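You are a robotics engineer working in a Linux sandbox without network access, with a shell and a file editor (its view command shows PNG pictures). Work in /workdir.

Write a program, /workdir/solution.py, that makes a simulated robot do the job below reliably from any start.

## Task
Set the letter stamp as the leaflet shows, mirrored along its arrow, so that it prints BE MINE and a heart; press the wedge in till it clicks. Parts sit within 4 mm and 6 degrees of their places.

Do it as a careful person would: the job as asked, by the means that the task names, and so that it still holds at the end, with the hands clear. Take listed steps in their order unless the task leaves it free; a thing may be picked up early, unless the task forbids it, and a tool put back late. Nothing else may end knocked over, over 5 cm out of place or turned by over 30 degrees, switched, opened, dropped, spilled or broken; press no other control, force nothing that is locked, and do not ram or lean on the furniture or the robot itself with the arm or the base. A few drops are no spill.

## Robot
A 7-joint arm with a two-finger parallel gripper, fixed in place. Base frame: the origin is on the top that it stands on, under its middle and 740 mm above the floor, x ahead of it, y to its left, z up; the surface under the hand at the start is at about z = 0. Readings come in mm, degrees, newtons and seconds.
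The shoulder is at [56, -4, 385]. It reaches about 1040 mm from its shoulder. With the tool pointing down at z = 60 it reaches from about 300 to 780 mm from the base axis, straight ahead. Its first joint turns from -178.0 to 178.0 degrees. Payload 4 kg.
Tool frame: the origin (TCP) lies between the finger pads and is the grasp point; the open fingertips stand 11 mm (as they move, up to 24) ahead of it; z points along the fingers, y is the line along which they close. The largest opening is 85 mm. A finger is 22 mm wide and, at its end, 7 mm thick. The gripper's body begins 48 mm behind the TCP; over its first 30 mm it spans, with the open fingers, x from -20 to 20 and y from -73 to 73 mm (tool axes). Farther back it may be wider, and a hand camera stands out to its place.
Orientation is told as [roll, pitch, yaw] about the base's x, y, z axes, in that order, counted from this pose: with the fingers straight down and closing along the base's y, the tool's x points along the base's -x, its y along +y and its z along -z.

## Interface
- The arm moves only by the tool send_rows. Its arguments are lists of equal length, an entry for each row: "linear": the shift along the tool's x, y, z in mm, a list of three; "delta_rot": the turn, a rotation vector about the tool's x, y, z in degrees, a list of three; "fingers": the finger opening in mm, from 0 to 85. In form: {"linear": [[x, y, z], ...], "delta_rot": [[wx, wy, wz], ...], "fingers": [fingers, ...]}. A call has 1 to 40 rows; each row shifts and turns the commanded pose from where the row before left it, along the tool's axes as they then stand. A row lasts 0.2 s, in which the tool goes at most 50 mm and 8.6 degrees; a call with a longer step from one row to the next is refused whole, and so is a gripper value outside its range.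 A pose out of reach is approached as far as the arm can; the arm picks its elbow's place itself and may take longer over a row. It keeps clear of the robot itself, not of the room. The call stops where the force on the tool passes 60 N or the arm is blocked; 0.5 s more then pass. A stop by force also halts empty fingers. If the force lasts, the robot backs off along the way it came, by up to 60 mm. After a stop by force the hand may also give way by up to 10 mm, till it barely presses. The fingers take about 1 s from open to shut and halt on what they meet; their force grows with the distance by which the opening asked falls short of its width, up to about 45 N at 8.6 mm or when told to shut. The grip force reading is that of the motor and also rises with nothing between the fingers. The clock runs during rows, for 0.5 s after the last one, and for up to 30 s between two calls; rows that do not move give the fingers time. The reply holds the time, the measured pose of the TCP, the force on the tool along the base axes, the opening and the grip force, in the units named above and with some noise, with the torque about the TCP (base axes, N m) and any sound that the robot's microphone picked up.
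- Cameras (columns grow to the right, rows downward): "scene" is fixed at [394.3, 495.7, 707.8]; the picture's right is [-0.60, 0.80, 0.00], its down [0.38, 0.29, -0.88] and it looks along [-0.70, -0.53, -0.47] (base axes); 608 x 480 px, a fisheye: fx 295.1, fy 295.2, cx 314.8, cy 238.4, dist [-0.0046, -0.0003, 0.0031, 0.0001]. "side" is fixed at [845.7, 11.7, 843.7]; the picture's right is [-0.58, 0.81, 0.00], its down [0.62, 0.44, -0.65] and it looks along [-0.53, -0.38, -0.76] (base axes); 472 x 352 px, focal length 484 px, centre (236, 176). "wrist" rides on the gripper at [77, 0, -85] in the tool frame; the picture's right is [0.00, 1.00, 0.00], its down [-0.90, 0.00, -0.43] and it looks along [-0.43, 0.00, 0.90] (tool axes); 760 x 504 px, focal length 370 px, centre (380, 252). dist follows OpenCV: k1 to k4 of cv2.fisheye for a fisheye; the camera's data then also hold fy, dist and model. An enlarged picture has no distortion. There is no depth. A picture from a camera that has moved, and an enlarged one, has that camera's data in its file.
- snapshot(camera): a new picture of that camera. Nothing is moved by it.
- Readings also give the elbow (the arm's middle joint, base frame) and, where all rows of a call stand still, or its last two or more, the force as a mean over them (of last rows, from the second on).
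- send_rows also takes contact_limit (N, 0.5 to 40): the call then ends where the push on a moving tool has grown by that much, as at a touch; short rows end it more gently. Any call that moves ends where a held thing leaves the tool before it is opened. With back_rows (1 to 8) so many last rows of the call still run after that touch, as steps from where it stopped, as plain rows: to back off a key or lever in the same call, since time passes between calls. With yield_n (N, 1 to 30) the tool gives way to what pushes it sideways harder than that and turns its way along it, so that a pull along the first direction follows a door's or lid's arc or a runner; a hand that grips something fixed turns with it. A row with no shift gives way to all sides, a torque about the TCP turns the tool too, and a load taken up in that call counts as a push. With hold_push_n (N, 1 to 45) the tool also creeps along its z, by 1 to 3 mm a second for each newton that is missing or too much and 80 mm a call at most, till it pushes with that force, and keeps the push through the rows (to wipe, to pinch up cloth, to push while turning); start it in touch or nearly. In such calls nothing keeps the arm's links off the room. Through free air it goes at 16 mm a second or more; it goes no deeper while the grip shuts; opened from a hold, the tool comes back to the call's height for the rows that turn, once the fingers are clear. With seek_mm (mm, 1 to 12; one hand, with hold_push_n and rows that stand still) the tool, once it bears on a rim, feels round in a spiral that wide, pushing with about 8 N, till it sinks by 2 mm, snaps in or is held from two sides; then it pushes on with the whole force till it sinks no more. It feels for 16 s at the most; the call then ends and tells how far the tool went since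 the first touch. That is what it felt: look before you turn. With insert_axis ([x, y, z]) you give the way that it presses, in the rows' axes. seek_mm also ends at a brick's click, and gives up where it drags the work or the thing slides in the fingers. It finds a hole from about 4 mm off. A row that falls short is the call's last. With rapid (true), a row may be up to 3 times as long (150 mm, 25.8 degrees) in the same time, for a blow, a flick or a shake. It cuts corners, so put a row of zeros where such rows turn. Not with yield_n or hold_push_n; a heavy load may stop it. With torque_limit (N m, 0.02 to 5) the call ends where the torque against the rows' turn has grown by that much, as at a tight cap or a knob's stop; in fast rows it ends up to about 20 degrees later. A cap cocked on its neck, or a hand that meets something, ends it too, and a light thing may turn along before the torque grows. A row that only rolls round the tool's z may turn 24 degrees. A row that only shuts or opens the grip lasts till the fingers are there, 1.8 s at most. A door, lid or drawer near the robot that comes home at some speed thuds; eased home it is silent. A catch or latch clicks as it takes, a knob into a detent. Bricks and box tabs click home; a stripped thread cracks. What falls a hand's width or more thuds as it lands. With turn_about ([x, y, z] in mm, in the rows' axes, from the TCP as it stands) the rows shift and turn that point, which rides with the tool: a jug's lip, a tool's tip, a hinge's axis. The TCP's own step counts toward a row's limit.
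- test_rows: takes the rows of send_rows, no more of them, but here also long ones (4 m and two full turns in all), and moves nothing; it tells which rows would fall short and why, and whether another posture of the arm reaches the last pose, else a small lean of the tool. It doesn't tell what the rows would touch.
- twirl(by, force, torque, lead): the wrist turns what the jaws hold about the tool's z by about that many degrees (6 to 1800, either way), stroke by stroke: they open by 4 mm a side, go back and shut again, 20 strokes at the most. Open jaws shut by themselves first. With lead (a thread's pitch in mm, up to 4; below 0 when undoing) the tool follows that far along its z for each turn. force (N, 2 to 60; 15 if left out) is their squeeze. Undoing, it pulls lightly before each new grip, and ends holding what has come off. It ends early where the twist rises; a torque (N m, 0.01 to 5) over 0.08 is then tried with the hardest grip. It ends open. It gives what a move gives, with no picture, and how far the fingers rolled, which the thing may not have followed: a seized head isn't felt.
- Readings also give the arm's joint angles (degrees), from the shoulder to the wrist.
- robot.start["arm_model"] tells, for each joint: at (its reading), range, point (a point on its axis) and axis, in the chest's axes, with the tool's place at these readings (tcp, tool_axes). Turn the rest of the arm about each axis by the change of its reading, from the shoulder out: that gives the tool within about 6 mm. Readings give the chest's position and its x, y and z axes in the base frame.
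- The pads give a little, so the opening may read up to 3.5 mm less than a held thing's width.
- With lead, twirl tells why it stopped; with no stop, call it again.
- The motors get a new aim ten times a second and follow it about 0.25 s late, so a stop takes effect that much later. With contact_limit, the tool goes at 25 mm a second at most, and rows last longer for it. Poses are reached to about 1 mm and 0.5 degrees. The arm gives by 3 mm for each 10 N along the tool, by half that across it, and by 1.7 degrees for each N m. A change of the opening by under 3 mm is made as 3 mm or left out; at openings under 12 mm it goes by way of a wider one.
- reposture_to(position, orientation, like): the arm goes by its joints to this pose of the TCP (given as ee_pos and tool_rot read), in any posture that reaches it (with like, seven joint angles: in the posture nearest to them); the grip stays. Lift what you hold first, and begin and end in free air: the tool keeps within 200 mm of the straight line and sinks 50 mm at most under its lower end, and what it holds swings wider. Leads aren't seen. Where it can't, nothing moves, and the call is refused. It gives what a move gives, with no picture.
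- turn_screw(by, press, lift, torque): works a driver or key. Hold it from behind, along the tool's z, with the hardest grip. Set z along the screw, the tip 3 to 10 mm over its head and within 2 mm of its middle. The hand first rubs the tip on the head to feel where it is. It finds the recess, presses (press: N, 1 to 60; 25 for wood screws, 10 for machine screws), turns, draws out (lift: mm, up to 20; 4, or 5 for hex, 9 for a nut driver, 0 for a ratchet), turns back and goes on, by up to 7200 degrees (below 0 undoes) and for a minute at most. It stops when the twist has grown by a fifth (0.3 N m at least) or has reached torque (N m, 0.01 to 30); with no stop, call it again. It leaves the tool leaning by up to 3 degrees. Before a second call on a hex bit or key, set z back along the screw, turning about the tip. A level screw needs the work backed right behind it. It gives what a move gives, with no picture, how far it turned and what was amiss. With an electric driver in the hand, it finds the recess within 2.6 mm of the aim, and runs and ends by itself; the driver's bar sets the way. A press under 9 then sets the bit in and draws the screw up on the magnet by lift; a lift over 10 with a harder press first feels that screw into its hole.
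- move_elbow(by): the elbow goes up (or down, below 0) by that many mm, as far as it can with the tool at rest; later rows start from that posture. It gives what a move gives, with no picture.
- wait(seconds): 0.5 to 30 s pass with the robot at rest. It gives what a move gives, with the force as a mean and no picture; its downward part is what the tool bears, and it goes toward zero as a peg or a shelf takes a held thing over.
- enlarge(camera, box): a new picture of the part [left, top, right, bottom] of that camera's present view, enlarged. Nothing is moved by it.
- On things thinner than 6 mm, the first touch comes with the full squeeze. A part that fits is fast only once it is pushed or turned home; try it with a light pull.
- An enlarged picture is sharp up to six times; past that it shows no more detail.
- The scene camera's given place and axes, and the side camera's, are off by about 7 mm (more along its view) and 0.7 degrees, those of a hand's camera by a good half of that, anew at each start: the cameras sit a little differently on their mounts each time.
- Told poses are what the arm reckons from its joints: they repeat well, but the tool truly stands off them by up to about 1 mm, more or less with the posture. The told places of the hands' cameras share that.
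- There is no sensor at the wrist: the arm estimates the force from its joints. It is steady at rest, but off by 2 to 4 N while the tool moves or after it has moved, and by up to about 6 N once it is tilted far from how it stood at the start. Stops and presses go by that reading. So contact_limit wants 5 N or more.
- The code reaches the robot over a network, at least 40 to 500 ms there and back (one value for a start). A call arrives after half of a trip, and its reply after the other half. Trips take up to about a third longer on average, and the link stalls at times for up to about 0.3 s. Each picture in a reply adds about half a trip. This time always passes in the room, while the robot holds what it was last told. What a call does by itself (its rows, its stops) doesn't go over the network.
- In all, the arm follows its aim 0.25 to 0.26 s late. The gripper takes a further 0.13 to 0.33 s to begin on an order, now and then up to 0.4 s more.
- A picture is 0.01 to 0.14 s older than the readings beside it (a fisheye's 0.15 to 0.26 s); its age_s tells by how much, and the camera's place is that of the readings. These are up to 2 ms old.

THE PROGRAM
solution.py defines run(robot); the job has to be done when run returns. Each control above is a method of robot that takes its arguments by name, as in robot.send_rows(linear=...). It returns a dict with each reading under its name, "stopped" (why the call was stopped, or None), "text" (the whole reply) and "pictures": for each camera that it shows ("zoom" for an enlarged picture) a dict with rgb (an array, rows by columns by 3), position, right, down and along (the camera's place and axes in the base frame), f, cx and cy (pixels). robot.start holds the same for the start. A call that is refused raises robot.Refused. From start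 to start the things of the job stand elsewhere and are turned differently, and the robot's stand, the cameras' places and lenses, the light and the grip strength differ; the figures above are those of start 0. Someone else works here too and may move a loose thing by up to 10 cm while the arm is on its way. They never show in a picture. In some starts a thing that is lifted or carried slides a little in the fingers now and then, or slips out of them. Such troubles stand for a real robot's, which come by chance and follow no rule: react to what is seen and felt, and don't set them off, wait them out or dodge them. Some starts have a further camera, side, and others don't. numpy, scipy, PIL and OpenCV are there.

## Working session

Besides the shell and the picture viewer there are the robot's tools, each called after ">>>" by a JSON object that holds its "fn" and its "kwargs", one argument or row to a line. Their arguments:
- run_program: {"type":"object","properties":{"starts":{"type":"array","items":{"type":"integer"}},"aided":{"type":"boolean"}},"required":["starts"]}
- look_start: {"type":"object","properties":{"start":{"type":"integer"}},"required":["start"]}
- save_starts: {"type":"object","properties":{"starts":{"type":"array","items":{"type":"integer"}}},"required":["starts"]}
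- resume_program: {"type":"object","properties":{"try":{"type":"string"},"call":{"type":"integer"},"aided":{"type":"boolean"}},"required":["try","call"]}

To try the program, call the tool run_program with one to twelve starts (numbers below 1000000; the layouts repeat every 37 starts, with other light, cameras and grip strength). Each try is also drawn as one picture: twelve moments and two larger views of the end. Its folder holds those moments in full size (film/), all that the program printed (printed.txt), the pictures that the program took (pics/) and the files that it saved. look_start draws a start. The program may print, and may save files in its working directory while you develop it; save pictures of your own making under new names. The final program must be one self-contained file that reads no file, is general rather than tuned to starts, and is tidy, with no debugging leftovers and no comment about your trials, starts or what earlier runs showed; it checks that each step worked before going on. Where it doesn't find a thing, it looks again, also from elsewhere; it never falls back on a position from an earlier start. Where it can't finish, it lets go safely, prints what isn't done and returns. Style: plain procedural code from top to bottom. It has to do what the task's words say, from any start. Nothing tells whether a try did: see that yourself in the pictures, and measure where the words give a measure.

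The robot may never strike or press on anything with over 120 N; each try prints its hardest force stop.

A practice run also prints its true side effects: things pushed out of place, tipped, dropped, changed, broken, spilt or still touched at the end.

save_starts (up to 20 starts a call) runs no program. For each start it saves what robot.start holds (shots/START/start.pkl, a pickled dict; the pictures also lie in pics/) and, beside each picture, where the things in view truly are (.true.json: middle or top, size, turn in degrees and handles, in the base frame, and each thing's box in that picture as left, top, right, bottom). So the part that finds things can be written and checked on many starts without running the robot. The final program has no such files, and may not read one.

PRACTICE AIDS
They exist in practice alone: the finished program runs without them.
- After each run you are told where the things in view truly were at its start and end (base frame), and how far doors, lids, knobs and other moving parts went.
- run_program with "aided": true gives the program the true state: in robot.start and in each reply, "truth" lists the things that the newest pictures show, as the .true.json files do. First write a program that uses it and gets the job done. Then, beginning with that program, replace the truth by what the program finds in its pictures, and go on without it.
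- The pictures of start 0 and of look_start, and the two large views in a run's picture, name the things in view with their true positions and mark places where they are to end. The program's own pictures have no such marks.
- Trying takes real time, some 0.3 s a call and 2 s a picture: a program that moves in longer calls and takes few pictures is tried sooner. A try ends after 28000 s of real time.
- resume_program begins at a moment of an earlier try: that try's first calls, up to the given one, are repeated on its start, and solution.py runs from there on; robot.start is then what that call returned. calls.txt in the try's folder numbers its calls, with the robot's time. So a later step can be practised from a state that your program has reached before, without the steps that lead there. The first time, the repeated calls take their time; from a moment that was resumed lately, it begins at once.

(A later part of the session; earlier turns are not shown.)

```bash
cd /workdir; cat src/d_parts.py
```

```text
# ------------------------------------------------------------------------------------- the parts

def glyph_points(kind, step):
    """A grid of points over a letter's face, and which of them lie on the raised letter."""
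    width, height, depth = SIZES[kind]
    xs, ys = (np.arange(-size / 2 + step / 2, size / 2, step) for size in (width, height))
    points = np.array([(x, y, depth / 2) for x in xs for y in ys])
    rings = [np.float32(ring) for ring in GLYPHS.get(kind, [])]
    inside = [sum(cv2.pointPolygonTest(ring, (x, y), False) >= 0 for ring in rings) == 1
              for x, y, _ in points]
    return points[inside]


def part_model(kind):
    """A part's corners, its edges, points spread over its body and points on its raised letter."""
    x, y, z = np.array(SIZES[kind]) / 2
    levels = [(-z, x, y), (z - RELIEF * (kind in GLYPHS), x, y)]
    if kind == "wedge":
        levels = [(-z, 4, 9), (0, x, y), (z, x, y)]
    faces, edges = solid(levels)
    skin, normals, hollow = [], [], []
    for a, b, c, d in faces:
        across, along = (max(2, round(norm(side) / 4)) for side in (b - a, d - a))
        for u, v in itertools.product((np.arange(across) + 0.5) / across,
                                      (np.arange(along) + 0.5) / along):
            skin.append((a + (b - a) * u) * (1 - v) + (d + (c - d) * u) * v)
            normals.append(np.cross(c - a, d - b) / 2 / across / along)
    for ring in GLYPHS.get(kind, []):
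        edges += outline(ring, z)
        for start, end in zip(ring[-1:] + ring, ring):
            wall = unit(np.array([end[1] - start[1], start[0] - end[0], 0]))
            hollow.append(((*start, z - RELIEF), (*end, z - RELIEF), [wall, UP]))
    model = {"corners": np.unique(faces.reshape(-1, 3), axis=0), "skin": np.array(skin),
             "areas": np.array(normals), "edges": sample_edges(edges, 2, hollow)}
    if kind in GLYPHS:
        model["ink"] = {step: glyph_points(kind, step) for step in (1.7, 0.6)}
    return model


MODELS = {kind: part_model(kind) for kind in SIZES}
RESTS = [turn(), turn(y=90), turn(y=-90), turn(x=90), turn(x=-90), turn(x=180)]


def unlike_table(view, table):
    """How much each pixel differs from the table round about; 1 is just beyond its grain."""
    layers = np.dstack([*hues(view), cv2.GaussianBlur(view["logs"][..., 1], (0, 0), 1)])
    typical = np.median(layers[table][::7], axis=0)
    scale = np.float32([400, 400, 100])
    filled = np.where(table[..., None], layers - typical, 0) * scale + 128
    shrink = min(0.25, view["eye"][2, 3] / view["f"] / 4)
    small = cv2.resize(filled, None, fx=shrink, fy=shrink, interpolation=cv2.INTER_AREA)
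    usual = cv2.medianBlur(np.uint8(np.clip(np.round(small), 0, 255)), 21)
    change = layers - typical - (cv2.resize(np.float32(usual), PICTURE) - 128) / scale
    return norm(change[..., :2], axis=2) / 0.08 + np.abs(change[..., 2]) / 0.55


def add_evidence(job, view, point=None, screens=()):
    """Adds maps to a view that tell, from -1 to 1, where it shows parts other than the screens."""
    red, yellow = hues(view)
    green = greenness(view)
    view["screens"] = list(screens)
    known = ~silhouette(view, view["hand"] + view["screens"] + tall_boxes(job))
    board = silhouette(view, [board_box(job, 2)])
    rim = board & ~silhouette(view, [board_box(job, -2, BOARD_TOP - 0.1)])
    table = known & ~board & (green < 0)
    if point is not None:
        table &= ~silhouette(view, [box(shift(*point), *[(-20, 20)] * 3)])
    body = np.where(rim, np.minimum(-green, 0), -green)
    if table.mean() > 0.01:
        unlike = np.clip(2 * (unlike_table(view, table) - 1), -1, 1)
        body = np.where(board, body, np.minimum(body, unlike))
    coloured = np.clip((red + yellow - 0.17) / 0.08, -1, 1)
    body = np.where(silhouette(view, holder_boxes(job["holder"], 2)), coloured, body)
    ink = np.clip((red - yellow - 0.33) / 0.1, -1, 1)
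    gold = np.clip((yellow - 0.5) / 0.1, -1, 1)
    wooden = np.clip((yellow - red - 0.04) / 0.05, -1, 1)
    maps = {"ink": ink, "any": np.maximum.reduce([body, ink, gold]),
            "letter": np.maximum(np.minimum(body, 0.6 + 0.4 * wooden), ink),
            "spacer": np.minimum.reduce([body, -ink, -gold, 0.4 - 0.6 * wooden]),
            "wedge": np.minimum.reduce([np.maximum(body, gold), wooden, 0.7 + 0.3 * gold])}
    view["maps"] = {name: np.float32(layer * known) for name, layer in maps.items()}


def covers(kind, views, poses, step=1.7):
    """How much of the evidence each pose covers, in square mm as the views see it."""
    model, total = MODELS[kind], 0
    layers = [(model["skin"], model["areas"], "letter" if kind in GLYPHS else kind)]
    if kind in GLYPHS:
        ink = model["ink"][step]
        layers.append((ink, np.tile((0, 0, 3 * step ** 2), (len(ink), 1)), "ink"))
    for view in views:
        local = inv(view["eye"]) @ poses
        eyes = -np.einsum("nji,nj->ni", local[:, :3, :3], local[:, :3, 3])
        nearness = (view["distance"] / norm(eyes, axis=1)) ** 2 / norm(eyes, axis=1)
        lens = np.array([[view["f"], 0, view["centre"][0]], [0, view["f"], view["centre"][1]], [0, 0, 1]])
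        cameras = np.float32(lens @ local[:, :3])
        for points, areas, name in layers:
            u, v, depth = (cameras[:, i, :3] @ np.float32(points.T) + cameras[:, i, 3:] for i in range(3))
            values = cv2.remap(view["maps"][name], u / depth, v / depth, cv2.INTER_LINEAR)
            facing = np.maximum(eyes @ areas.T - (areas * points).sum(1), 0)
            total = total + (values * facing).sum(1) * nearness
    return total / len(views)


def ground_under(job, point):
    """The height of the table, the board or the holder's floor under a point."""
    if (np.abs(carry(inv(job["holder"]), point))[:2] < (HOLDER_X, HOLDER_Y)).all():
        return CHANNEL_FLOOR
    return BOARD_TOP * (np.abs(carry(inv(job["board"]), point))[:2] < (BOARD_X, BOARD_Y)).all()


def rested(kind, pose, ground):
    """The pose, raised or lowered till the part's lowest corner is at the ground's height."""
    return shift(z=ground - carry(pose, MODELS[kind]["corners"])[:, 2].min()) @ pose


def climb(job, kind, views, poses, plan):
    """Improves the poses by random trials; the plan gives the trials' size and how many go on."""
    scores = covers(kind, views, poses)
    for size, keep in plan:
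        order = np.argsort(-scores)[:keep]
        poses, scores = poses[order], scores[order]
        count = max(8, 200 // len(poses))
        steps = job["random"].normal(size=(len(poses) * count, 6)) * size * (1, 1, 0.7, 3.5, 3.5, 4)
        steps[::2, 3:5] = 0
        steps *= job["random"].uniform(0.2, 1, (len(steps), 1))
        trials = nudged(np.repeat(poses, count, axis=0), steps)
        results = covers(kind, views, trials).reshape(-1, count)
        better = results.max(1) > scores
        winners = (results.argmax(1) + count * np.arange(len(poses)))[better]
        poses[better], scores[better] = trials[winners], results.max(1)[better]
    order = np.argsort(-scores)
    return poses[order], scores[order]


def recognise(job, views, point):
    """What part lies near the point: fits of the kinds to the views, the best one first."""
    for view in views:
        view["distance"] = norm(view["eye"][:3, 3] - point)
    ground, trials = ground_under(job, point), []
    for kind in SIZES:
        seeds = [rested(kind, shift(*point) @ turn(z=yaw) @ rest, ground)
                 for rest in RESTS for yaw in range(0, 360, 20)]
        plan = [(4, 108)] * 3 + [(3, 60)] * 3 + [(2, 30)] * 4
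        trials.append((kind, *climb(job, kind, views, np.array(seeds), plan)))
    most = max(scores[0] for _, _, scores in trials)
    fits = []
    for kind, poses, scores in trials:
        if scores[0] < 0.75 * most:
            continue
        poses, scores = climb(job, kind, views, poses, [(1.5, 24)] * 3 + [(0.8, 16)] * 4)
        tried = []
        for pose, score in zip(poses, scores):
            if len(tried) < 6 and score > 0.8 * most and all(apart(pose, t)[1] > 15 for t in tried):
                tried.append(pose)
                pose, found = align(MODELS[kind]["edges"], views, pose, (2.5, 2, 1.5, 1, 0.7, 0.6),
                                    (3, 3, 3, 10, 10, 10))
                cover = covers(kind, views, pose[None], 0.6)[0]
                fits.append({"kind": kind, "pose": pose, "found": found, "cover": cover,
                             "merit": found + 1.5 * cover / max(most, 100)})
    return sorted(fits, key=lambda fit: -fit["merit"])


def strange_spots(job, views):
    """The places at which the views show something that is no known part."""
    xs, ys = np.meshgrid(np.arange(-440, 441, 2), np.arange(-240, 261, 2))
    grid = carry(job["board"], np.dstack([xs, ys, np.full(xs.shape, 15)]))
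    screens = [part_box(part["kind"], part["pose"], 4) for part in job["parts"]]
    screens += [box(job["holder"], (-CHANNEL_X - 2, -77), (9 * side, 17 * side), (0, HOLDER_TOP + 1))
                for side in (-1, 1)]
    total, weight = 0, 0.3
    for view in views:
        add_evidence(job, view, screens=screens)
        steep = unit(view["eye"][:3, 3] - grid)[..., 2] > 0.6
        evidence = sample(view, view["maps"]["any"], grid) * steep
        total, weight = total + evidence, weight + np.abs(evidence)
    strength = cv2.GaussianBlur(np.maximum(total / weight, 0), (0, 0), 3)
    spots = []
    while strength.max() > 0.3:
        spots.append(grid.reshape(-1, 3)[strength.argmax()])
        strength[norm(grid - spots[-1], axis=2) < 28] = 0
    return spots


def levelled(job, kind, pose):
    """The pose, set exactly level if the part lies flat on what is under it."""
    flat = rested(kind, squared(pose, UP), ground_under(job, pose[:3, 3]))
    distance, angle = apart(pose, flat)
    return flat if distance < 1.5 and angle < 2.5 else pose


def forget(job, part):
    job["parts"] = [other for other in job["parts"] if other is not part]


def doubt(job, part):
    """Drops a part from the list, and notes that its place needs a new look."""
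    forget(job, part)
    job["doubts"].append(part["pose"][:3, 3])


def screens_for(job, part=None):
    return [part_box(other["kind"], other["pose"]) for other in job["parts"] if other is not part]


def fit_level(job, part, views, guess):
    """A part's pose on the level of the guess, and the share of its edges that were found."""
    views = [dict(view, screens=screens_for(job, part)) for view in views]
    edges, level = MODELS[part["kind"]]["edges"], (4, 4, 0.01, 0.01, 0.01, 8)
    reaches = (3, 2, 1.5, 1, 0.7, 0.6)
    return max((align(edges, views, guess, some, level) for some in (reaches, reaches[3:])),
               key=lambda fit: fit[1])


def refit(job, part, views):
    """Corrects a part's pose by the views; tells whether it is still there."""
    pose, found = fit_level(job, part, views, part["pose"])
    if found > 0.45:
        part["pose"] = pose
    return found > 0.36


def examine(job, point):
    """Looks closely at a place and takes note of the part that lies there, if there is one."""
    views, side = [], None
    job["examined"].append(point)
    for count in range(1, 5):
        face(job, point, 200, views if side is None else (), 30 if side is None else 50, side)
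        views.append(close_up(job, point, 42))
        for part in loose_parts(job):
            if count == 1 and norm(part["pose"][:2, 3] - point[:2]) < 35 and not refit(job, part, views):
                forget(job, part)
        add_evidence(job, views[-1], point, screens_for(job))
        around = point + np.array([list(itertools.product(range(-12, 13, 3), repeat=3))])
        if count < 3 and (sample(views[-1], views[-1]["maps"]["any"], around) > 0).mean() < 0.1:
            return
        if count == 1:
            continue
        fits = recognise(job, views, point)
        if not fits or fits[0]["cover"] < 150:
            return
        best = fits[0]
        point, normal = best["pose"][:3, 3], best["pose"][:3, 2]
        shown = max(unit(view["eye"][:3, 3] - point) @ normal for view in views)
        sure = best["kind"] not in GLYPHS or shown > 0.5
        if sure and best["found"] > 0.55 or side is not None:
            break
        side = None if sure or normal[2] < -0.5 else normal
    if best["found"] > 0.45:
        pose = levelled(job, best["kind"], best["pose"])
        job["parts"].append({"kind": best["kind"], "pose": pose, "sure": sure})


def still_there(job, part, views):
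    """Tells whether wide views leave a part where it was; it counts as there if they miss it."""
    middle = part["pose"][:3, 3]
    points = carry(part["pose"], MODELS[part["kind"]]["skin"] * 0.7)[None]
    evidence = [sample(view, view["maps"]["any"], points).mean() for view in views
                if unit(view["eye"][:3, 3] - middle)[2] > 0.6]
    return sum(evidence) > -0.4 or max(evidence) > 0.2


def take_stock(job, views, near=None):
    """Brings the list of parts up to date with wide views; tells whether the hand has moved."""
    for view in views:
        add_evidence(job, view)
    for part in loose_parts(job):
        if not still_there(job, part, views):
            forget(job, part)
    spots, moved = strange_spots(job, views), False
    if near is not None:
        spots = [spot for spot in spots if norm(spot[:2] - near[:2]) < 90]
    while spots:
        spots.sort(key=lambda spot: -norm(spot - job["aim"][:3, 3]))
        spot = spots.pop()
        known = [part_box(part["kind"], part["pose"], 3) for part in job["parts"]]
        if hidden(spot + (0, 0, 100), spot[None] - (0, 0, 15), known)[0]:
            continue
        if all(norm(spot[:2] - point[:2]) > 12 for point in job["examined"]):
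            moved = True
            set_fingers(job, 85)
            try:
                examine(job, spot)
            except OutOfSight:
                continue
    return moved


def look_round(job, point):
    """Takes stock anew round a point."""
    set_fingers(job, 85)
    job["checked"] &= ground_under(job, point) != CHANNEL_FLOOR
    job["examined"] = [other for other in job["examined"] if norm(other[:2] - point[:2]) > 130]
    face(job, point, 330, slant=15, area=patch(shift(*point), 90, 90))
    take_stock(job, [snapshot(job)])
```

```bash
cd /workdir; cat src/e_handle.py
```

```text
# ------------------------------------------------------------------------------ planning the grips

APPROACH = 48
CARRY_HEIGHT = 52
ASKEW = sorted(itertools.product((0, -10, 10, -22, 22), (0, -9, 9, -18, 18)), key=norm)


def twins(kind):
    """The turns that leave a part looking the same."""
    turns = [turn()]
    if kind in ("I", "spacer", "wedge"):
        turns.append(turn(z=180))
    if kind == "spacer":
        turns += [turn(x=180), turn(y=180)]
    return turns


def turns_to_go(kind, pose):
    """How many quarter turns a part is from standing face up."""
    upward = abs(pose[2, 2]) if kind == "spacer" else pose[2, 2]
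    return 0 if upward > 0.7 else 1 if upward > -0.7 else 2


def place_of(job, index):
    """Where a part belongs, with the row pushed up against the holder's start."""
    width, _, height = SIZES[ORDER[index]]
    free = CHANNEL_X - sum(SIZES[kind][0] for kind in ORDER[:index])
    x = (free - CHANNEL_X) / 2 if ORDER[index] == "wedge" else free - width / 2
    return job["holder"] @ shift(x, 0, CHANNEL_FLOOR + height / 2)


def offset_from(place, part):
    """The part's pose as seen from a place, by the twin that suits it best."""
    return min((inv(place) @ part["pose"] @ twin for twin in twins(part["kind"])),
               key=lambda offset: apart(np.eye(4), offset)[1])


def row_of(job):
    """The parts that sit in their places, from the first one on."""
    row = []
    for index, kind in enumerate(ORDER):
        for part in job["parts"]:
            offset = offset_from(place_of(job, index), part)
            low = offset[2, 3] < (9 if kind == "wedge" else 1.5)
            if (part["kind"] == kind and low and norm(offset[:2, 3]) < 3.6
                    and apart(np.eye(4), offset)[1] < 5):
                row.append(part)
                break
        else:
            break
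    return row


def lifted(kind, pose):
    """The shift that raises a part to the height at which it is carried."""
    return shift(z=max(15, rested(kind, pose, CARRY_HEIGHT)[2, 3] - pose[2, 3]))


def span_of(kind, grip):
    """How wide a part is along the line between the fingers."""
    return np.abs(grip[:3, 1]) @ SIZES[kind]


def opening_for(job, part, pose, grip, width, least=1.2):
    """The opening with which the hand can come to a grip on a part at this pose, or None."""
    tool = pose @ grip
    way = [tool @ shift(z=-back) for back in (0, 12, 30, APPROACH)]
    way.append(lifted(part["kind"], pose) @ tool)
    if not reachable(job, way):
        return None
    room = room_boxes(job, part)
    span = span_of(part["kind"], grip)
    if clearance(way, hand_boxes(span + 6, width - 2), room) <= least:
        return None
    for opening in (span + 16, span + 10):
        if clearance(way, hand_boxes(opening, width - 2), room) > least:
            return opening
    return span + 6


def setting_plan(job, part, pose):
    """A grip from which the part can go straight into the holder, or None.

    The fingertips end above the rails, and the pads keep back from the part that is set before.
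    """
    kind = part["kind"]
    length, width, height = SIZES[kind]
    tip = HOLDER_TOP + 2 - CHANNEL_FLOOR - height / 2
    middle = shift(min(0, length / 2 - PAD - 1), 0, tip + tip_of(width - 1))
    options = []
    for twin, spin in itertools.product(twins(kind), (0, 180)):
        held = middle @ turn(z=spin) @ DOWN
        if (pose @ twin)[2, 2] < 0.7 or not reachable(job, [place_of(job, ORDER.index(kind)) @ held]):
            continue
        opening = opening_for(job, part, pose, twin @ held, width)
        if opening:
            roll = abs(joints_for(job, pose @ twin @ held)[6])
            options.append((roll / 30 - opening, {"grip": twin @ held, "in_hand": inv(held),
                                                  "width": width, "opening": opening}))
    return min(options, key=lambda option: option[0])[1] if options else None


def loose_grips(job, kind, pose, skew, cant):
    """Grips across each level axis of a part, with the way it may be put down; best first.

    The line between the fingers is off that axis by the skew, and off the level by the cant.
    """
    axes, top = np.eye(3), np.abs(pose[2, :3]).argmax()
    up = axes[top] * np.sign(pose[2, top])
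    options = []
    for axis, sign, tilt in itertools.product({0, 1, 2} - {top}, (1, -1), range(-60, 61, 15)):
        closing, width = axes[axis] * sign, SIZES[kind][axis]
        along = -carry(turn(*closing * tilt), up)
        hand = frame(np.column_stack([np.cross(closing, along), closing, along]))
        hand = turn(*up * skew) @ turn(*np.cross(closing, up) * cant) @ hand
        hand = shift(*-up * width / 2 * np.radians(abs(cant))) @ hand
        for roll in (0, 90, -90):
            if abs(tilt - roll) > 60:
                continue
            new_up = carry(turn(*closing * roll), up)
            rest = frame(np.array([np.cross(closing, new_up), closing, new_up]))
            for depth, side in itertools.product((6, 3, 0, -3, -6), (0, -2, 2, -5, 5, -8, 8)):
                if SIZES[kind][top] / 2 + depth < 3:
                    continue
                grip = hand @ shift(side, 0, depth - tip_of(width - 1))
                cost = (10 * turns_to_go(kind, rest) - 0.2 * depth + (side / 5) ** 2 + 2 * (depth < -3)
                        + (tilt / 45) ** 2 + ((tilt - roll) / 45) ** 2 + 0.4 * (axis != 1))
                options.append((cost + whim(job), grip, width, rest))
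    return [option[1:] for option in sorted(options, key=lambda option: option[0])]


def usable_grips(job, part, pose, most, skew=0, cant=0):
    """Those loose grips that work here and leave the part within so many turns of face up."""
    kind, floor = part["kind"], [box(np.eye(4), (-500, 500), (-500, 500), (-50, 0))]
    for grip, width, rest in loose_grips(job, kind, pose, skew, cant):
        if turns_to_go(kind, rest) > most or not reachable(job, [pose @ grip]):
            continue
        rest = rested(kind, rest, 0)
        opening = opening_for(job, part, pose, grip, width, 1.4)
        if opening and clearance([rest @ grip], hand_boxes(width + 10, width - 2), floor) > 1.4:
            yield {"grip": grip, "in_hand": inv(grip), "width": width, "opening": opening,
                   "rest": rest}


def free_spots(job, part, near):
    """Places on the board with room all round and in easy reach, the handiest first."""
    others = tall_boxes(job) + holder_boxes(job["holder"], 90 * job["lost"]) + screens_for(job, part)
    others += [box(shift(*point), *[(-15, 15)] * 3) for point in job["blocked"]]
    options = []
    for x, y in itertools.product(range(-270, 271, 18), range(-95, 96, 19)):
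        spot = carry(job["board"], (x, y, BOARD_TOP))
        room = clearance([shift(*spot)], [box(np.eye(4), (-20, 20), (-20, 20), (0, 30))], others)
        reach = norm(spot[:2] - job["shoulder"][:2])
        if room > 12:
            options.append((norm(spot - near) + 0.5 * norm(spot - job["holder"][:3, 3]) - 12 * room
                            + 2 * max(0, abs(reach - 500) - 60) + 20 * whim(job), spot))
    return [spot for _, spot in sorted(options, key=lambda option: option[0])]


def staging_plan(job, part):
    """A grip and a place to put the part down such that it is then nearer to being set, or None."""
    kind = part["kind"]
    spots = free_spots(job, part, part["pose"][:3, 3])
    plans = (plan for skew, cant in ASKEW
             for plan in itertools.islice(usable_grips(job, part, part["pose"], 2, skew, cant), 12))
    for plan in plans:
        now = yaw_of(part["pose"] @ plan["grip"] @ turn(z=90) @ DOWN)
        then = yaw_of(plan["rest"] @ plan["grip"] @ turn(z=90) @ DOWN)
        turns = turns_to_go(kind, plan["rest"])
        for spot, spin in itertools.product(spots[:24:3], sorted(range(-160, 181, 20), key=abs)):
            stage = shift(*spot) @ turn(z=now - then + spin) @ plan["rest"]
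            opening = opening_for(job, part, stage, plan["grip"], plan["width"], 1.3)
            if not opening or opening < plan["width"] + 10:
                continue
            if joints_for(job, stage @ plan["grip"])[5] < 22:
                continue
            if (next(usable_grips(job, part, stage, turns - 1), None) if turns
                    else setting_plan(job, part, stage)):
                return dict(plan, stage=stage)
    return None


# -------------------------------------------------------------------------------------- handling

def lower(job, goal, limit=8):
    """Goes on to a pose gently, till it is there or meets something; returns how far it is off.

    The force reading is rough, so a touch counts only when a second go gets no farther.
    """
    left = np.inf
    for _ in range(4):
        stopped = send(job, [job["aim"] @ inv(job["tool"]) @ goal], step=4, contact_limit=limit)
        before, left = left, apart(job["tool"], goal)[0]
        if not stopped or left < 2 or left > before - 1.5:
            break
    return left


def pick_up(job, part, plan):
    """Takes the part by the planned grip and lifts it, unless a last look shows something new."""
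    kind = part["kind"]
    travel(job, part["pose"] @ plan["grip"] @ shift(z=-APPROACH))
    set_fingers(job, plan["opening"])
    if not refit(job, part, [close_up(job, part["pose"][:3, 3], 30)]):
        doubt(job, part)
        raise Setback(f"the {kind} is no longer where it was")
    if take_stock(job, [snapshot(job)], near=part["pose"][:3, 3]):
        return False
    tool = part["pose"] @ plan["grip"]
    glide(job, [tool @ shift(z=8 - APPROACH)])
    trim(job, tool @ shift(z=8 - APPROACH))
    doubt(job, part)
    job["way_out"] = tool @ shift(z=-APPROACH)
    if lower(job, tool) > 3:
        job["barred"].append(tool)
        raise Setback(f"the fingers met something on their way to the {kind}")
    trim(job, tool)
    set_fingers(job, max(0, plan["width"] - 12))
    if not plan["width"] - 5 < job["reply"]["opening"] < span_of(kind, plan["grip"]) + 3:
        raise Setback(f"the fingers did not get hold of the {kind}")
    job["held"], job["way_out"] = dict(part, in_hand=plan["in_hand"], width=plan["width"]), None
    job["doubts"].pop()
    glide(job, [lifted(kind, part["pose"]) @ job["aim"]], step=15)
    return True


def look_in_hand(job):
    """Measures how the held part sits in the fingers; tells whether it could be made out."""
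    part, to_hand = job["held"], inv(job["tool"])
    view = close_up(job, carry(job["tool"], part["in_hand"][:3, 3]), 30)
    view = dict(view, eye=to_hand @ view["eye"],
                hand=[(to_hand @ pose, half) for pose, half in view["hand"][:-1]])
    square = shift(y=-part["in_hand"][1, 3]) @ squared(part["in_hand"], np.array([0, 1, 0]))
    down = -to_hand[:3, 2]
    askew = apart(square, part["in_hand"])[1]
    freedom = (*(0.6 + askew / 10 + 2.5 * np.abs(down)), 0.3 + askew / 2, 10, 0.3 + askew / 2)
    slides = sorted(itertools.product((0, 3, 6, 10), (0, -10, 10, -20, 20, -35, 35)),
                    key=lambda slide: slide[0] + 0.3 * abs(slide[1]))
    best = (None, 0)
    for (drop, pitch), pose in itertools.product(slides, [square, part["in_hand"]][:1 + (askew > 2)]):
        guess = nudged(pose, np.r_[drop * down, 0, pitch, 0])
        fit = align(MODELS[part["kind"]]["edges"], [view], guess, (2.5, 1.5, 1, 0.7, 0.5), freedom)
        best = max(best, fit, key=lambda entry: entry[1])
        if best[1] > 0.65:
            break
    if best[1] > 0.45:
        part["in_hand"] = best[0]
    return best[1] > 0.45


def let_go(job):
    """Opens the fingers a little and draws them back."""
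    job["held"], job["way_out"] = None, job["tool"] @ shift(z=-APPROACH)
    set_fingers(job, round(job["reply"]["opening"]) + 10)
    glide(job, [job["aim"] @ shift(z=-12)], step=6, rest=0)
    glide(job, [job["way_out"]], step=20)
    job["way_out"] = None


def put_down(job, stage):
    """Puts the held part down at a pose on the board, and looks at how it lies."""
    part, count = job["held"], len(job["parts"])
    kind, tool, lift = part["kind"], stage @ inv(part["in_hand"]), lifted(part["kind"], stage)
    travel(job, lift @ tool)
    if look_in_hand(job):
        if opening_for(job, part, stage, inv(part["in_hand"]), part["width"], 0.5):
            tool = stage @ inv(part["in_hand"])
        tool = rested(kind, tool @ part["in_hand"], BOARD_TOP) @ inv(part["in_hand"])
        glide(job, [lift @ tool])
    trim(job, lift @ tool)
    if lower(job, shift(z=-0.6) @ tool) > 10:
        job["blocked"].append(stage[:3, 3])
        glide(job, [lift @ tool], step=15)
        raise Setback(f"something lies where the {kind} was to be put down")
    job["doubts"].append(stage[:3, 3])
    let_go(job)
    set_fingers(job, 85)
    examine(job, np.append(stage[:2, 3], 18))
    if len(job["parts"]) > count:
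        job["parts"][-1]["staged"] = True
        job["doubts"].pop()


def put_aside(job):
    """Puts the held part down on a free spot, flat if it can be, or else as it hangs."""
    part = job["held"]
    pose = job["tool"] @ part["in_hand"]
    hanging = frame(pose[:3, :3])
    for rest, spot, spin in itertools.product((squared(hanging, UP), hanging),
                                              free_spots(job, None, pose[:3, 3])[:30], (0, 60, -60)):
        stage = rested(part["kind"], shift(*spot) @ turn(z=spin) @ rest, BOARD_TOP)
        if opening_for(job, part, stage, inv(part["in_hand"]), part["width"], 0.1):
            put_down(job, stage)
            return
    raise Setback("there is no free spot on the board")


def track_holder(job):
    """Corrects the holder's pose by a view from where the hand stands."""
    view = dict(snapshot(job), screens=screens_for(job))
    pose, found = align(HOLDER_EDGES, [view], job["holder"], (3, 2, 1.5, 1, 0.8),
                        (1, 1, 0.01, 0.01, 0.01, 1))
    if found < 0.7:
        job["lost"] = True
        raise Setback("the holder is no longer where it was")
    for part in row_of(job):
        part["pose"] = pose @ inv(job["holder"]) @ part["pose"]
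    job["holder"] = pose


def next_place(job):
    """Where the next part goes, as the row before it lies."""
    row = row_of(job)
    place = place_of(job, len(row))
    slack = min(0, offset_from(place_of(job, len(row) - 1), row[-1])[0, 3]) if row else 0
    return place @ shift(slack / 2 if ORDER[len(row)] == "wedge" else slack)


def press(job):
    """Pushes down harder and harder till a click is heard, then eases off."""
    for force in (12, 20, 28, 36, 44):
        if not job["clicked"]:
            send(job, [], rest=8, hold_push_n=force)
    send(job, [], rest=12, hold_push_n=4)


def insert(job):
    """Lowers the held part into the holder, and slides it up to the row or presses it home."""
    part = job["held"]
    kind, height = part["kind"], CARRY_HEIGHT - CHANNEL_FLOOR
    gap = {"heart": 1.3, "wedge": 0}.get(kind, 2.5)
    travel(job, next_place(job) @ shift(-gap, 0, height) @ inv(part["in_hand"]))
    job["clicked"] = False
    for x, y in ((0, 0), (-0.8, 0.7), (-0.8, -0.7), (0.8, 0)):
        track_holder(job)
        if not look_in_hand(job):
            raise Setback(f"the {kind} is not to be made out in the fingers")
        place = next_place(job)
        tool = place @ shift(x - gap, y) @ inv(part["in_hand"])
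        if tool[2, 2] > -0.96 or clearance([tool], hand_boxes(part["width"] + 2), room_boxes(job)) < -1:
            raise Setback(f"the {kind} has slid in the fingers")
        glide(job, [shift(z=height - 10) @ tool])
        trim(job, shift(z=height - 10) @ tool)
        if lower(job, tool) < (9 if kind == "wedge" else 2.5):
            break
        glide(job, [shift(z=height) @ tool], step=15)
    else:
        job["doubts"].append(place[:3, 3])
        raise Setback(f"the {kind} does not go into the holder")
    if kind == "wedge":
        press(job)
    else:
        lower(job, place_of(job, len(row_of(job))) @ shift(1) @ inv(part["in_hand"]), 6)
    part = {"kind": kind, "pose": place, "sure": True}
    job["parts"].append(part)
    job["checked"] &= kind not in ("heart", "wedge")
    let_go(job)
    if not seated(job, part):
        doubt(job, part)
        raise Setback(f"the {kind} does not sit in its place")


def seated(job, part):
    """Tells whether a part is still in the holder, and notes it if it is the wrong way round."""
    point, views = part["pose"][:3, 3], []
    for _ in range(3):
        eye = (job["tool"] @ CAMERA)[:3, 3]
        if views or norm(eye - point) > 220 or not in_view(job, job["tool"], point[None])[0]:
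            set_fingers(job, 85)
            face(job, point, 180, views, slant=15)
        views.append(close_up(job, point, 30))
        right, wrong = (max((fit_level(job, part, views[-1:], part["pose"] @ shift(x) @ turn(z=spin))
                             for x in (0, 1.5, -1.5, 3, -3)), key=lambda fit: fit[1])
                        for spin in (0, 180))
        if right[1] > max(0.52, wrong[1] - 0.04) or wrong[1] > max(0.65, right[1] + 0.12):
            part["pose"] = right[0] if right[1] > wrong[1] - 0.04 else wrong[0]
            return True
    return False


def press_wedge(job):
    """Presses on the top of the wedge with the shut fingers, keeping them off the heart."""
    top = shift(*row_of(job)[-1]["pose"][:2, 3], CHANNEL_FLOOR + SIZES["wedge"][2] + tip_of(0))
    tools = [top @ frame(job["holder"][:3, :3]) @ shift(4 - PAD) @ turn(z=spin) @ DOWN
             for spin in (0, 180)]
    tool = min(tools, key=lambda pose: not reachable(job, [pose]))
    set_fingers(job, 0)
    travel(job, shift(z=30) @ tool)
    trim(job, shift(z=30) @ tool)
    lower(job, tool)
    press(job)
    glide(job, [shift(z=APPROACH) @ tool], step=15)
    set_fingers(job, 85)
    job["checked"] = False
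    if not job["clicked"]:
        raise Setback("the wedge did not click")


# --------------------------------------------------------------------------------------- the job

def loose_parts(job):
    row = row_of(job)
    return [part for part in job["parts"] if not any(part is other for other in row)]


def check_row(job):
    """Looks at each part of the row; tells whether all of them sit in their places."""
    row = row_of(job)
    for part in row:
        if not seated(job, part):
            doubt(job, part)
    return len(row_of(job)) == len(row)


def strays(job):
    """The parts that lie in or on the holder and are not in their places."""
    return [part for part in loose_parts(job)
            if ground_under(job, part["pose"][:3, 3]) == CHANNEL_FLOOR]


def next_part(job):
    """The loose part that has to be moved next, or None if it has not been seen.

    A stray part comes first, then the one that the row needs, and failing that one whose letter
    could not be read.
    """
    kind = ORDER[len(row_of(job))]
    if strays(job):
        return min(strays(job),
                   key=lambda part: carry(inv(job["holder"]), part["pose"][:3, 3]) @ (1, 0, -9))
    found = [part for part in loose_parts(job)
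             if part["kind"] == kind or kind in GLYPHS and not part["sure"]]
    return min(found, default=None, key=lambda part: (part["kind"] != kind, not part["sure"],
                                                      turns_to_go(kind, part["pose"]) + whim(job)))


def way_at(job, part):
    """What to move, and by which plan, where a part is hemmed in.

    A neighbour is taken out of the way, or else the fingers go right up to the leaflet's edge.
    """
    for other in loose_parts(job):
        near = other is not part and apart(other["pose"], part["pose"])[0] < 90
        if near and other["kind"] in ORDER and "staged" not in other:
            plan = staging_plan(dict(job, blocked=job["blocked"] + [part["pose"][:3, 3]]), other)
            if plan:
                return other, plan
    plan = staging_plan(dict(job, leaflet_width=job["leaflet_width"] - 5), part)
    if plan:
        return part, plan
    doubt(job, part)
    job["barred"] = []
    raise Setback(f"there is no way to take hold of the {part['kind']}")


def set_next_part(job):
    """Brings the next part of the row one move nearer to its place."""
    kind, part = ORDER[len(row_of(job))], next_part(job)
    if part is None:
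        job["examined"] = []
        set_fingers(job, 85)
        take_stock(job, overview(job))
        if next_part(job) is None:
            raise Setback(f"the {kind} is not to be found")
        return
    job["checked"] &= not strays(job)
    ready = part["kind"] == kind and part["sure"] and (job["setbacks"] < 3 or "staged" in part)
    plan = ready and setting_plan(job, part, part["pose"]) or staging_plan(job, part)
    if not plan:
        part, plan = way_at(job, part)
    if not pick_up(job, part, plan):
        return
    if "stage" in plan:
        put_down(job, plan["stage"])
    else:
        insert(job)
        job["setbacks"] = 0
    job["barred"] = []


def free_hand(job):
    """Draws the hand back from where a step has left it."""
    if job["way_out"] is not None:
        way_out, job["way_out"] = job["way_out"], None
        set_fingers(job, min(85, max(job["fingers"], round(job["reply"]["opening"]) + 8)))
        send(job, [way_out], step=10)
    if job["aim"][2, 3] < 75:
        send(job, [shift(z=75 - job["aim"][2, 3]) @ job["aim"]], step=15)


def start_afresh(job):
    """Finds everything anew; the parts of the row are looked for where they were in the holder."""
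    if job["parts"]:
        job["kept"] = [dict(part, pose=inv(job["holder"]) @ part["pose"]) for part in row_of(job)]
    job.update(parts=[], examined=[], doubts=[], blocked=[], barred=[], checked=False)
    views = find_bearings(job)
    job["parts"] = [dict(part, pose=job["holder"] @ part["pose"]) for part in job["kept"]]
    job["lost"] = False
    take_stock(job, views)


def take_step(job):
    """Does what is due next; tells whether the job is done."""
    free_hand(job)
    mend_posture(job)
    placed = 0 if job["lost"] else len(row_of(job))
    if job["held"]:
        put_aside(job)
    elif job["lost"]:
        start_afresh(job)
    elif job["doubts"]:
        look_round(job, job["doubts"].pop())
    elif not job["checked"] and (placed == len(ORDER) or not strays(job)):
        job["checked"] = check_row(job)
    elif placed < len(ORDER) and job["clicked"]:
        for part in strays(job):
            doubt(job, part)
        job["doubts"].append(place_of(job, placed)[:3, 3])
        raise Setback(f"the wedge has clicked, but the {ORDER[placed]} is not seen in its place")
    elif placed < len(ORDER):
        set_next_part(job)
    elif not job["clicked"]:
        press_wedge(job)
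    else:
        return True
    return False


def withdraw(job):
    """Lets go of what may still be held, low over what is under it, and lifts the hand clear."""
    free_hand(job)
    if job["held"]:
        lower(job, shift(z=-job["aim"][2, 3]) @ job["aim"])
        let_go(job)
    send(job, [shift(z=max(0, 160 - job["aim"][2, 3])) @ job["aim"]])


def start_job(robot):
    start = robot.start
    arm = np.array(start["arm_model"]["point"]) @ start["chest axes"] + start["chest position"]
    job = {"robot": robot, "shoulder": np.array([*arm[0, :2], arm[1, 2]]), "fingers": 85,
           "mount": np.eye(4), "balance": np.zeros(3, np.float32), "random": np.random.default_rng(),
           "parts": [], "kept": [], "barred": [], "held": None, "way_out": None, "setbacks": 0,
           "lost": True, "stuck": False, "checked": False, "clicked": False}
    take_reading(job, start)
    job["aim"] = job["tool"]
    return job


def run(robot):
    job, done = start_job(robot), False
    for _ in range(150):
        try:
            done = take_step(job)
        except (Setback, robot.Refused) as setback:
            print("Setback:", setback)
            job["setbacks"] += 1
        if done or job["setbacks"] > 12:
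            break
    try:
        withdraw(job)
    except (Setback, robot.Refused) as setback:
        print("Setback:", setback)
    if done:
        print("The stamp is set, and its wedge has clicked home.")
    else:
        placed = 0 if job["lost"] else len(row_of(job))
        print("Not done: setting", ", ".join(ORDER[placed:] + ["and pressing the wedge home."]))
```

```bash
cd /workdir; cat src/h_log.py; cat src/h_stress.py; cat build.sh; grep -n -B14 -A4 "no clear way" runs/026_start15/printed.txt | cut -c1-200; grep -n -B12 -A3 "no clear way" runs/026_start30/printed.txt | cut -c1-200
```

```text
import pickle, time, traceback, functools
LOGF = open('log.txt', 'w'); JOB = {}; VIEWS = []; NCALL = [0]; DEPTH = [0]
np.set_printoptions(precision=1, suppress=True, linewidth=200)
_print = print
def log(*a):
    _print('%6.1f #%d' % (JOB['job']['reply']['time_s'] if JOB else 0, NCALL[0]), ' ' * DEPTH[0], *a, file=LOGF, flush=True)
def P(T):
    H = JOB['job'].get('holder', np.eye(4)); L = inv(H) @ T
    return '%s y%.1f t%.1f' % (L[:3, 3], yaw_of(L), np.degrees(np.arccos(np.clip(L[2, 2], -1, 1))))
def brief(x):
    if isinstance(x, dict):
        if 'robot' in x or 'logs' in x: return ''
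        if 'kind' in x: return '%s@%s%s' % (x['kind'], P(x['pose']), ' f%.2f c%d m%.2f' % (x['found'], x['cover'], x['merit']) if 'merit' in x else '')
        if 'grip' in x: return 'plan w%d o%d stage %s' % (x['width'], x['opening'], 'stage' in x and P(x['stage']))
    if isinstance(x, np.ndarray) and x.shape == (4, 4): return P(x)
    if isinstance(x, np.ndarray) and x.shape == (3,): return str(carry(inv(JOB['job'].get('holder', np.eye(4))), x))
    if isinstance(x, (list, tuple)): return '[' + ' | '.join(brief(y) for y in x[:3] if not isinstance(y, str)) + ']'
    return '%.2f' % x if isinstance(x, float) else str(x)
def trace(name, enter=False, after=None):
    f = globals()[name]
    def g(*a, **k):
        if enter: log('>', name, *[brief(x) for x in a]); DEPTH[0] += 1
        try: r = f(*a, **k)
        except Exception as e:
            if enter: log('!', name, e)
            raise
        finally: DEPTH[0] -= enter
        if after: log(name, after(r, *a))
        elif not enter: log(name, brief(r))
        return r
    globals()[name] = g
for n in 'examine pick_up put_down put_aside insert press_wedge start_afresh look_round overview'.split(): trace(n, True)
for n in 'recognise staging_plan strange_spots'.split(): trace(n)
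LAST = [0]; _align = align
def align(*a):
    r = _align(*a); LAST[0] = r[1]; return r
trace('fit_level', after=lambda r, job, part, *a: '%s %s %.2f' % (part['kind'], P(r[0]), r[1]))
trace('fit_holder', after=lambda r, *a: '%.2f' % r[1])
trace('lower', after=lambda r, job, *a: '%.1f %s %s' % (r, job['reply']['wrist_force'], job['reply']['stopped']))
_lih = look_in_hand
def look_in_hand(job):
    b = job['held']['in_hand']; r = _lih(job); a = job['held']['in_hand']
    log('in hand', r, a[:3, 3] - b[:3, 3], turn_of(a @ inv(b)), '%.2f' % LAST[0], job['reply']['opening']); return r
trace('track_holder', after=lambda *a: '%.2f' % LAST[0])
_mv = make_view
def make_view(job, picture):
    v = _mv(job, picture)
    VIEWS.append({k: x for k, x in v.items() if k != 'logs'} | {'balance': job['balance'].copy(), 'call': NCALL[0], 'tool': job['tool'], 'state': pickle.dumps({k: v for k, v in job.items() if k not in ('robot', 'reply')}), 'reply': {k: v for k, v in job['reply'].items() if k != 'pictures'}})
    return v
TRUTH = {}
def print(*a):
    log('PRINT', *a); _print(*a)
class Spy:
    def __init__(s, r): s.r = r; s.start = r.start; s.Refused = r.Refused
    def __getattr__(s, n):
        def f(**k):
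            NCALL[0] += 1; r = getattr(s.r, n)(**k)
            if n == 'reposture_to': log('REPOSTURE', np.round(s.j), np.round(r['joint angles']))
            if n == 'move_elbow' and abs(r['joint angles'][2]) > 35: log('elbow', np.round(s.j), np.round(r['joint angles']), np.subtract(r['ee_pos'], s.p))
            if 'joint angles' in r:
                s.j = np.array(r['joint angles']); s.p = r['ee_pos']
                if abs(s.j[2]) > 45 or s.j[5] < -15 or abs(s.j[4]) > 130 or abs(s.j[6]) > 170: log('POSTURE', np.round(s.j))
            for t in r.get('truth', []): TRUTH[t['name'], tuple(np.round(np.array(t['centre']) / 1))] = t
            if r.get('stopped'): log('STOP', r['stopped'][:52], r['wrist_force'], r['opening'])
            extra = [l for l in r['text'].split('\n') if any(w in l.lower() for w in ('sound', 'click', 'thud', 'short', 'heard'))]
            if extra: log('TEXT', extra, r.get('heard'))
            return r
        return f
_sj = start_job
RESUME = None; STATES = {}
def start_job(robot):
    job = JOB['job'] = _sj(Spy(robot))
    if RESUME:
        import base64; old = pickle.loads(base64.b64decode(RESUME))
        job.update({k: v for k, v in old.items() if k not in ('tool',)})
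    return job
_tu = take_step
def take_step(job):
    STATES[NCALL[0]] = pickle.dumps({k: v for k, v in job.items() if k not in ('robot', 'reply')}); log('LOOP'); return _tu(job)
_send = send
def send(job, poses, *a, **k):
    r = _send(job, poses, *a, **k)
    if r and 'fell short' in r: log('SHORT', np.round(apart(poses[-1], job['tool'])) if len(poses) else '', np.round(job['reply']['joint angles']), job['reply']['text'][:200].replace('\n', ' '))
    return r
_run = run
def run(robot):
    t0 = time.process_time()
    try: _run(robot)
    except Exception: print(traceback.format_exc()[-300:]); log(traceback.format_exc())
    job = JOB['job']; print('row', len(row_of(job)) if 'holder' in job else None, 'cpu', round(time.process_time() - t0))
    pickle.dump({'states': STATES, 'views': VIEWS, 'job': {k: v for k, v in job.items() if k != 'robot'}}, open('out.pkl', 'wb'))

_th = track_holder; SRNG = np.random.default_rng(); DROPS = [0]
def track_holder(job):
    if job['held'] and DROPS[0] < 5 and SRNG.random() < (0.6 if job['held']['kind'] in ('spacer', 'wedge') else 0.3):
        DROPS[0] += 1
        off = SRNG.normal(size=3) * (12, 6, 0) * SRNG.choice([0.3, 1, 1.5]); off[2] = SRNG.uniform(-8, 10)
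        glide(job, [shift(*job['holder'][:3, :3] @ off) @ job['aim'] @ turn(0, SRNG.normal() * 5, SRNG.normal() * 12)])
        log('PRINT Setback: TEST DROP', job['held']['kind'], off)
        job['robot'].send_rows(linear=[[0, 0, 0]] * 2, delta_rot=[[0, 0, 0]] * 2, fingers=[job['held']['width'] + 10] * 2)
        send(job, [], rest=6)
    return _th(job)
cd /workdir; cat src/a_things.py src/b_arm.py src/c_see.py src/d_parts.py src/e_handle.py > pure.py
if [ "$1" = pure ]; then cp pure.py solution.py; else cat pure.py src/h_log.py > solution.py; fi
python3 -c "import pure"
1-Setback: the B slipped out of the fingers
2-Setback: the E slipped out of the fingers
3-Setback: the heart slipped out of the fingers
4:Setback: there is no clear way for the hand
5-Setback: the heart slipped out of the fingers
6-Setback: the heart slipped out of the fingers
7-The stamp is set, and its wedge has clicked home.
8-row 9 cpu 90
1-Setback: the M slipped out of the fingers
2:Setback: there is no clear way for the hand
3:Setback: there is no clear way for the hand
4-The stamp is set, and its wedge has clicked home.
5-row 9 cpu 42
```

```bash
cd /workdir; grep -n -B14 -A4 "no clear way" runs/026_start33/printed.txt | cut -c1-200; grep -n -B25 -A3 "did not get hold" runs/026_start33/printed.txt | cut -c1-200; grep -n -B12 -A12 "pop" runs/026_start17/printed.txt | cut -c1-200
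```

```text
1-Setback: the spacer slipped out of the fingers
2-Setback: the fingers did not get hold of the spacer
3-Setback: the fingers did not get hold of the spacer
4-Setback: the heart slipped out of the fingers
5:Setback: there is no clear way for the hand
6-The stamp is set, and its wedge has clicked home.
7-row 9 cpu 110
1-Setback: the spacer slipped out of the fingers
2:Setback: the fingers did not get hold of the spacer
3:Setback: the fingers did not get hold of the spacer
4-Setback: the heart slipped out of the fingers
5-Setback: there is no clear way for the hand
6-The stamp is set, and its wedge has clicked home.
```

```bash
cd /workdir; for s in 15 30 33; do echo == $s; grep -B12 -A3 "no clear way" runs/026_start$s/log.txt | cut -c1-170; done
```

```text
== 15
1037.9 #667  fit_level E [-39.4   0.3  26. ] y179.9 t0.0 0.57
1037.9 #667  fit_level E [-37.1   0.3  26. ] y180.0 t0.0 0.47
1037.9 #667  fit_level E [-39.4   0.3  26. ] y179.9 t0.0 0.57
1037.9 #667  fit_level E [-37.    0.3  26. ] y-180.0 t0.0 0.48
1037.9 #667  fit_level E [-41.8   0.3  26. ] y-179.9 t0.0 0.48
1037.9 #667  LOOP
1037.9 #667  staging_plan plan w30 o46 stage [-91.7 -95.1  20. ] y-58.6 t0.0
1037.9 #667  > pick_up  heart@[-73.2 -94.1  22. ] y-8.9 t90.0 plan w30 o46 stage [-91.7 -95.1  20. ] y-58.6 t0.0
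1049.2 #672   fit_level heart [-73.4 -93.9  22. ] y-6.0 t90.0 0.75
1049.2 #673   strange_spots []
1057.7 #677   lower 0.9 [1.6, 0.0, -4.4] None
1065.0 #682  > put_down  [-91.7 -95.1  20. ] y-58.6 t0.0
1065.0 #682   ! put_down there is no clear way for the hand
1065.0 #682  PRINT Setback: there is no clear way for the hand
1065.0 #682  LOOP
1071.2 #685  REPOSTURE [  7.  52.   7.  52.  -3. 108.   5.] [  5.  17.   0. 110.  -0.  34.   0.]
1075.9 #685  > put_aside 
== 30
 457.4 #351  fit_level spacer [43.3  0.2 24. ] y179.3 t0.0 0.98
 457.4 #351  fit_level spacer [43.4  0.2 24. ] y179.3 t0.0 0.98
 457.4 #351  fit_level spacer [43.3  0.2 24. ] y179.3 t0.0 0.98
 457.4 #351  fit_level spacer [43.4  0.2 24. ] y179.3 t0.0 0.98
 457.4 #351  fit_level spacer [43.3  0.2 24. ] y179.3 t0.0 0.98
 457.4 #351  LOOP
 457.4 #351  staging_plan plan w31 o47 stage [123.7  95.4  20. ] y71.9 t0.0
 457.4 #351  > pick_up  M@[33.6 96.2 23. ] y51.9 t90.0 plan w31 o47 stage [123.7  95.4  20. ] y71.9 t0.0
 465.5 #357   fit_level M [33.8 95.6 23. ] y51.9 t90.0 0.77
 465.5 #358   strange_spots []
 472.2 #362   lower 0.6 [-1.0, 0.1, 2.8] None
 478.4 #367  > put_down  [123.7  95.4  20. ] y71.9 t0.0
 478.4 #367   ! put_down there is no clear way for the hand
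 478.4 #367  PRINT Setback: there is no clear way for the hand
 478.4 #367  LOOP
 484.1 #370  REPOSTURE [ 47.  52.  -9.  51.   6. 108.  -3.] [ 51.  17.   0. 110.   0.  34.   0.]
 488.5 #370  > put_aside 
 488.5 #370   > put_down  [87.7 95.3 20. ] y-9.6 t0.0
 488.5 #370    ! put_down there is no clear way for the hand
 488.5 #370   ! put_aside there is no clear way for the hand
 488.5 #370  PRINT Setback: there is no clear way for the hand
 488.5 #370  LOOP
 491.7 #373  REPOSTURE [ 51.  17.   0. 109.   0.  34.   0.] [ 51.  17.   0. 109.   0.  34.   0.]
 492.4 #373  > put_aside 
== 33
1355.2 #833  fit_level heart [-60.6   0.2  26. ] y179.9 t0.0 0.44
1355.2 #833  fit_level heart [-60.6   0.2  26. ] y179.9 t0.0 0.44
1355.2 #833  fit_level heart [-63.    0.2  26. ] y-179.9 t0.0 0.51
1355.2 #833  fit_level heart [-57.3   0.2  26. ] y179.7 t0.0 0.47
1355.2 #833  fit_level heart [-65.1   0.2  26. ] y179.7 t0.0 0.41
1355.2 #833  LOOP
1355.2 #833  staging_plan plan w20 o36 stage [-256.    96.5   19. ] y120.6 t0.0
1355.2 #833  > pick_up  wedge@[-239.6   33.1   14. ] y142.3 t80.1 plan w20 o36 stage [-256.    96.5   19. ] y120.6 t0.0
1365.6 #839   fit_level wedge [-239.5   33.4   14. ] y142.2 t80.1 0.85
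1365.6 #840   strange_spots []
1374.0 #844   lower 0.7 [-2.0, -0.2, 0.8] None
1381.2 #849  > put_down  [-256.    96.5   19. ] y120.6 t0.0
1381.2 #849   ! put_down there is no clear way for the hand
1381.2 #849  PRINT Setback: there is no clear way for the hand
1381.2 #849  LOOP
1388.7 #852  REPOSTURE [24. 29. 24. 92. 10. 61. 88.] [ -4.  17.   1. 110.  -1.  33.   1.]
1394.2 #852  > put_aside 
```

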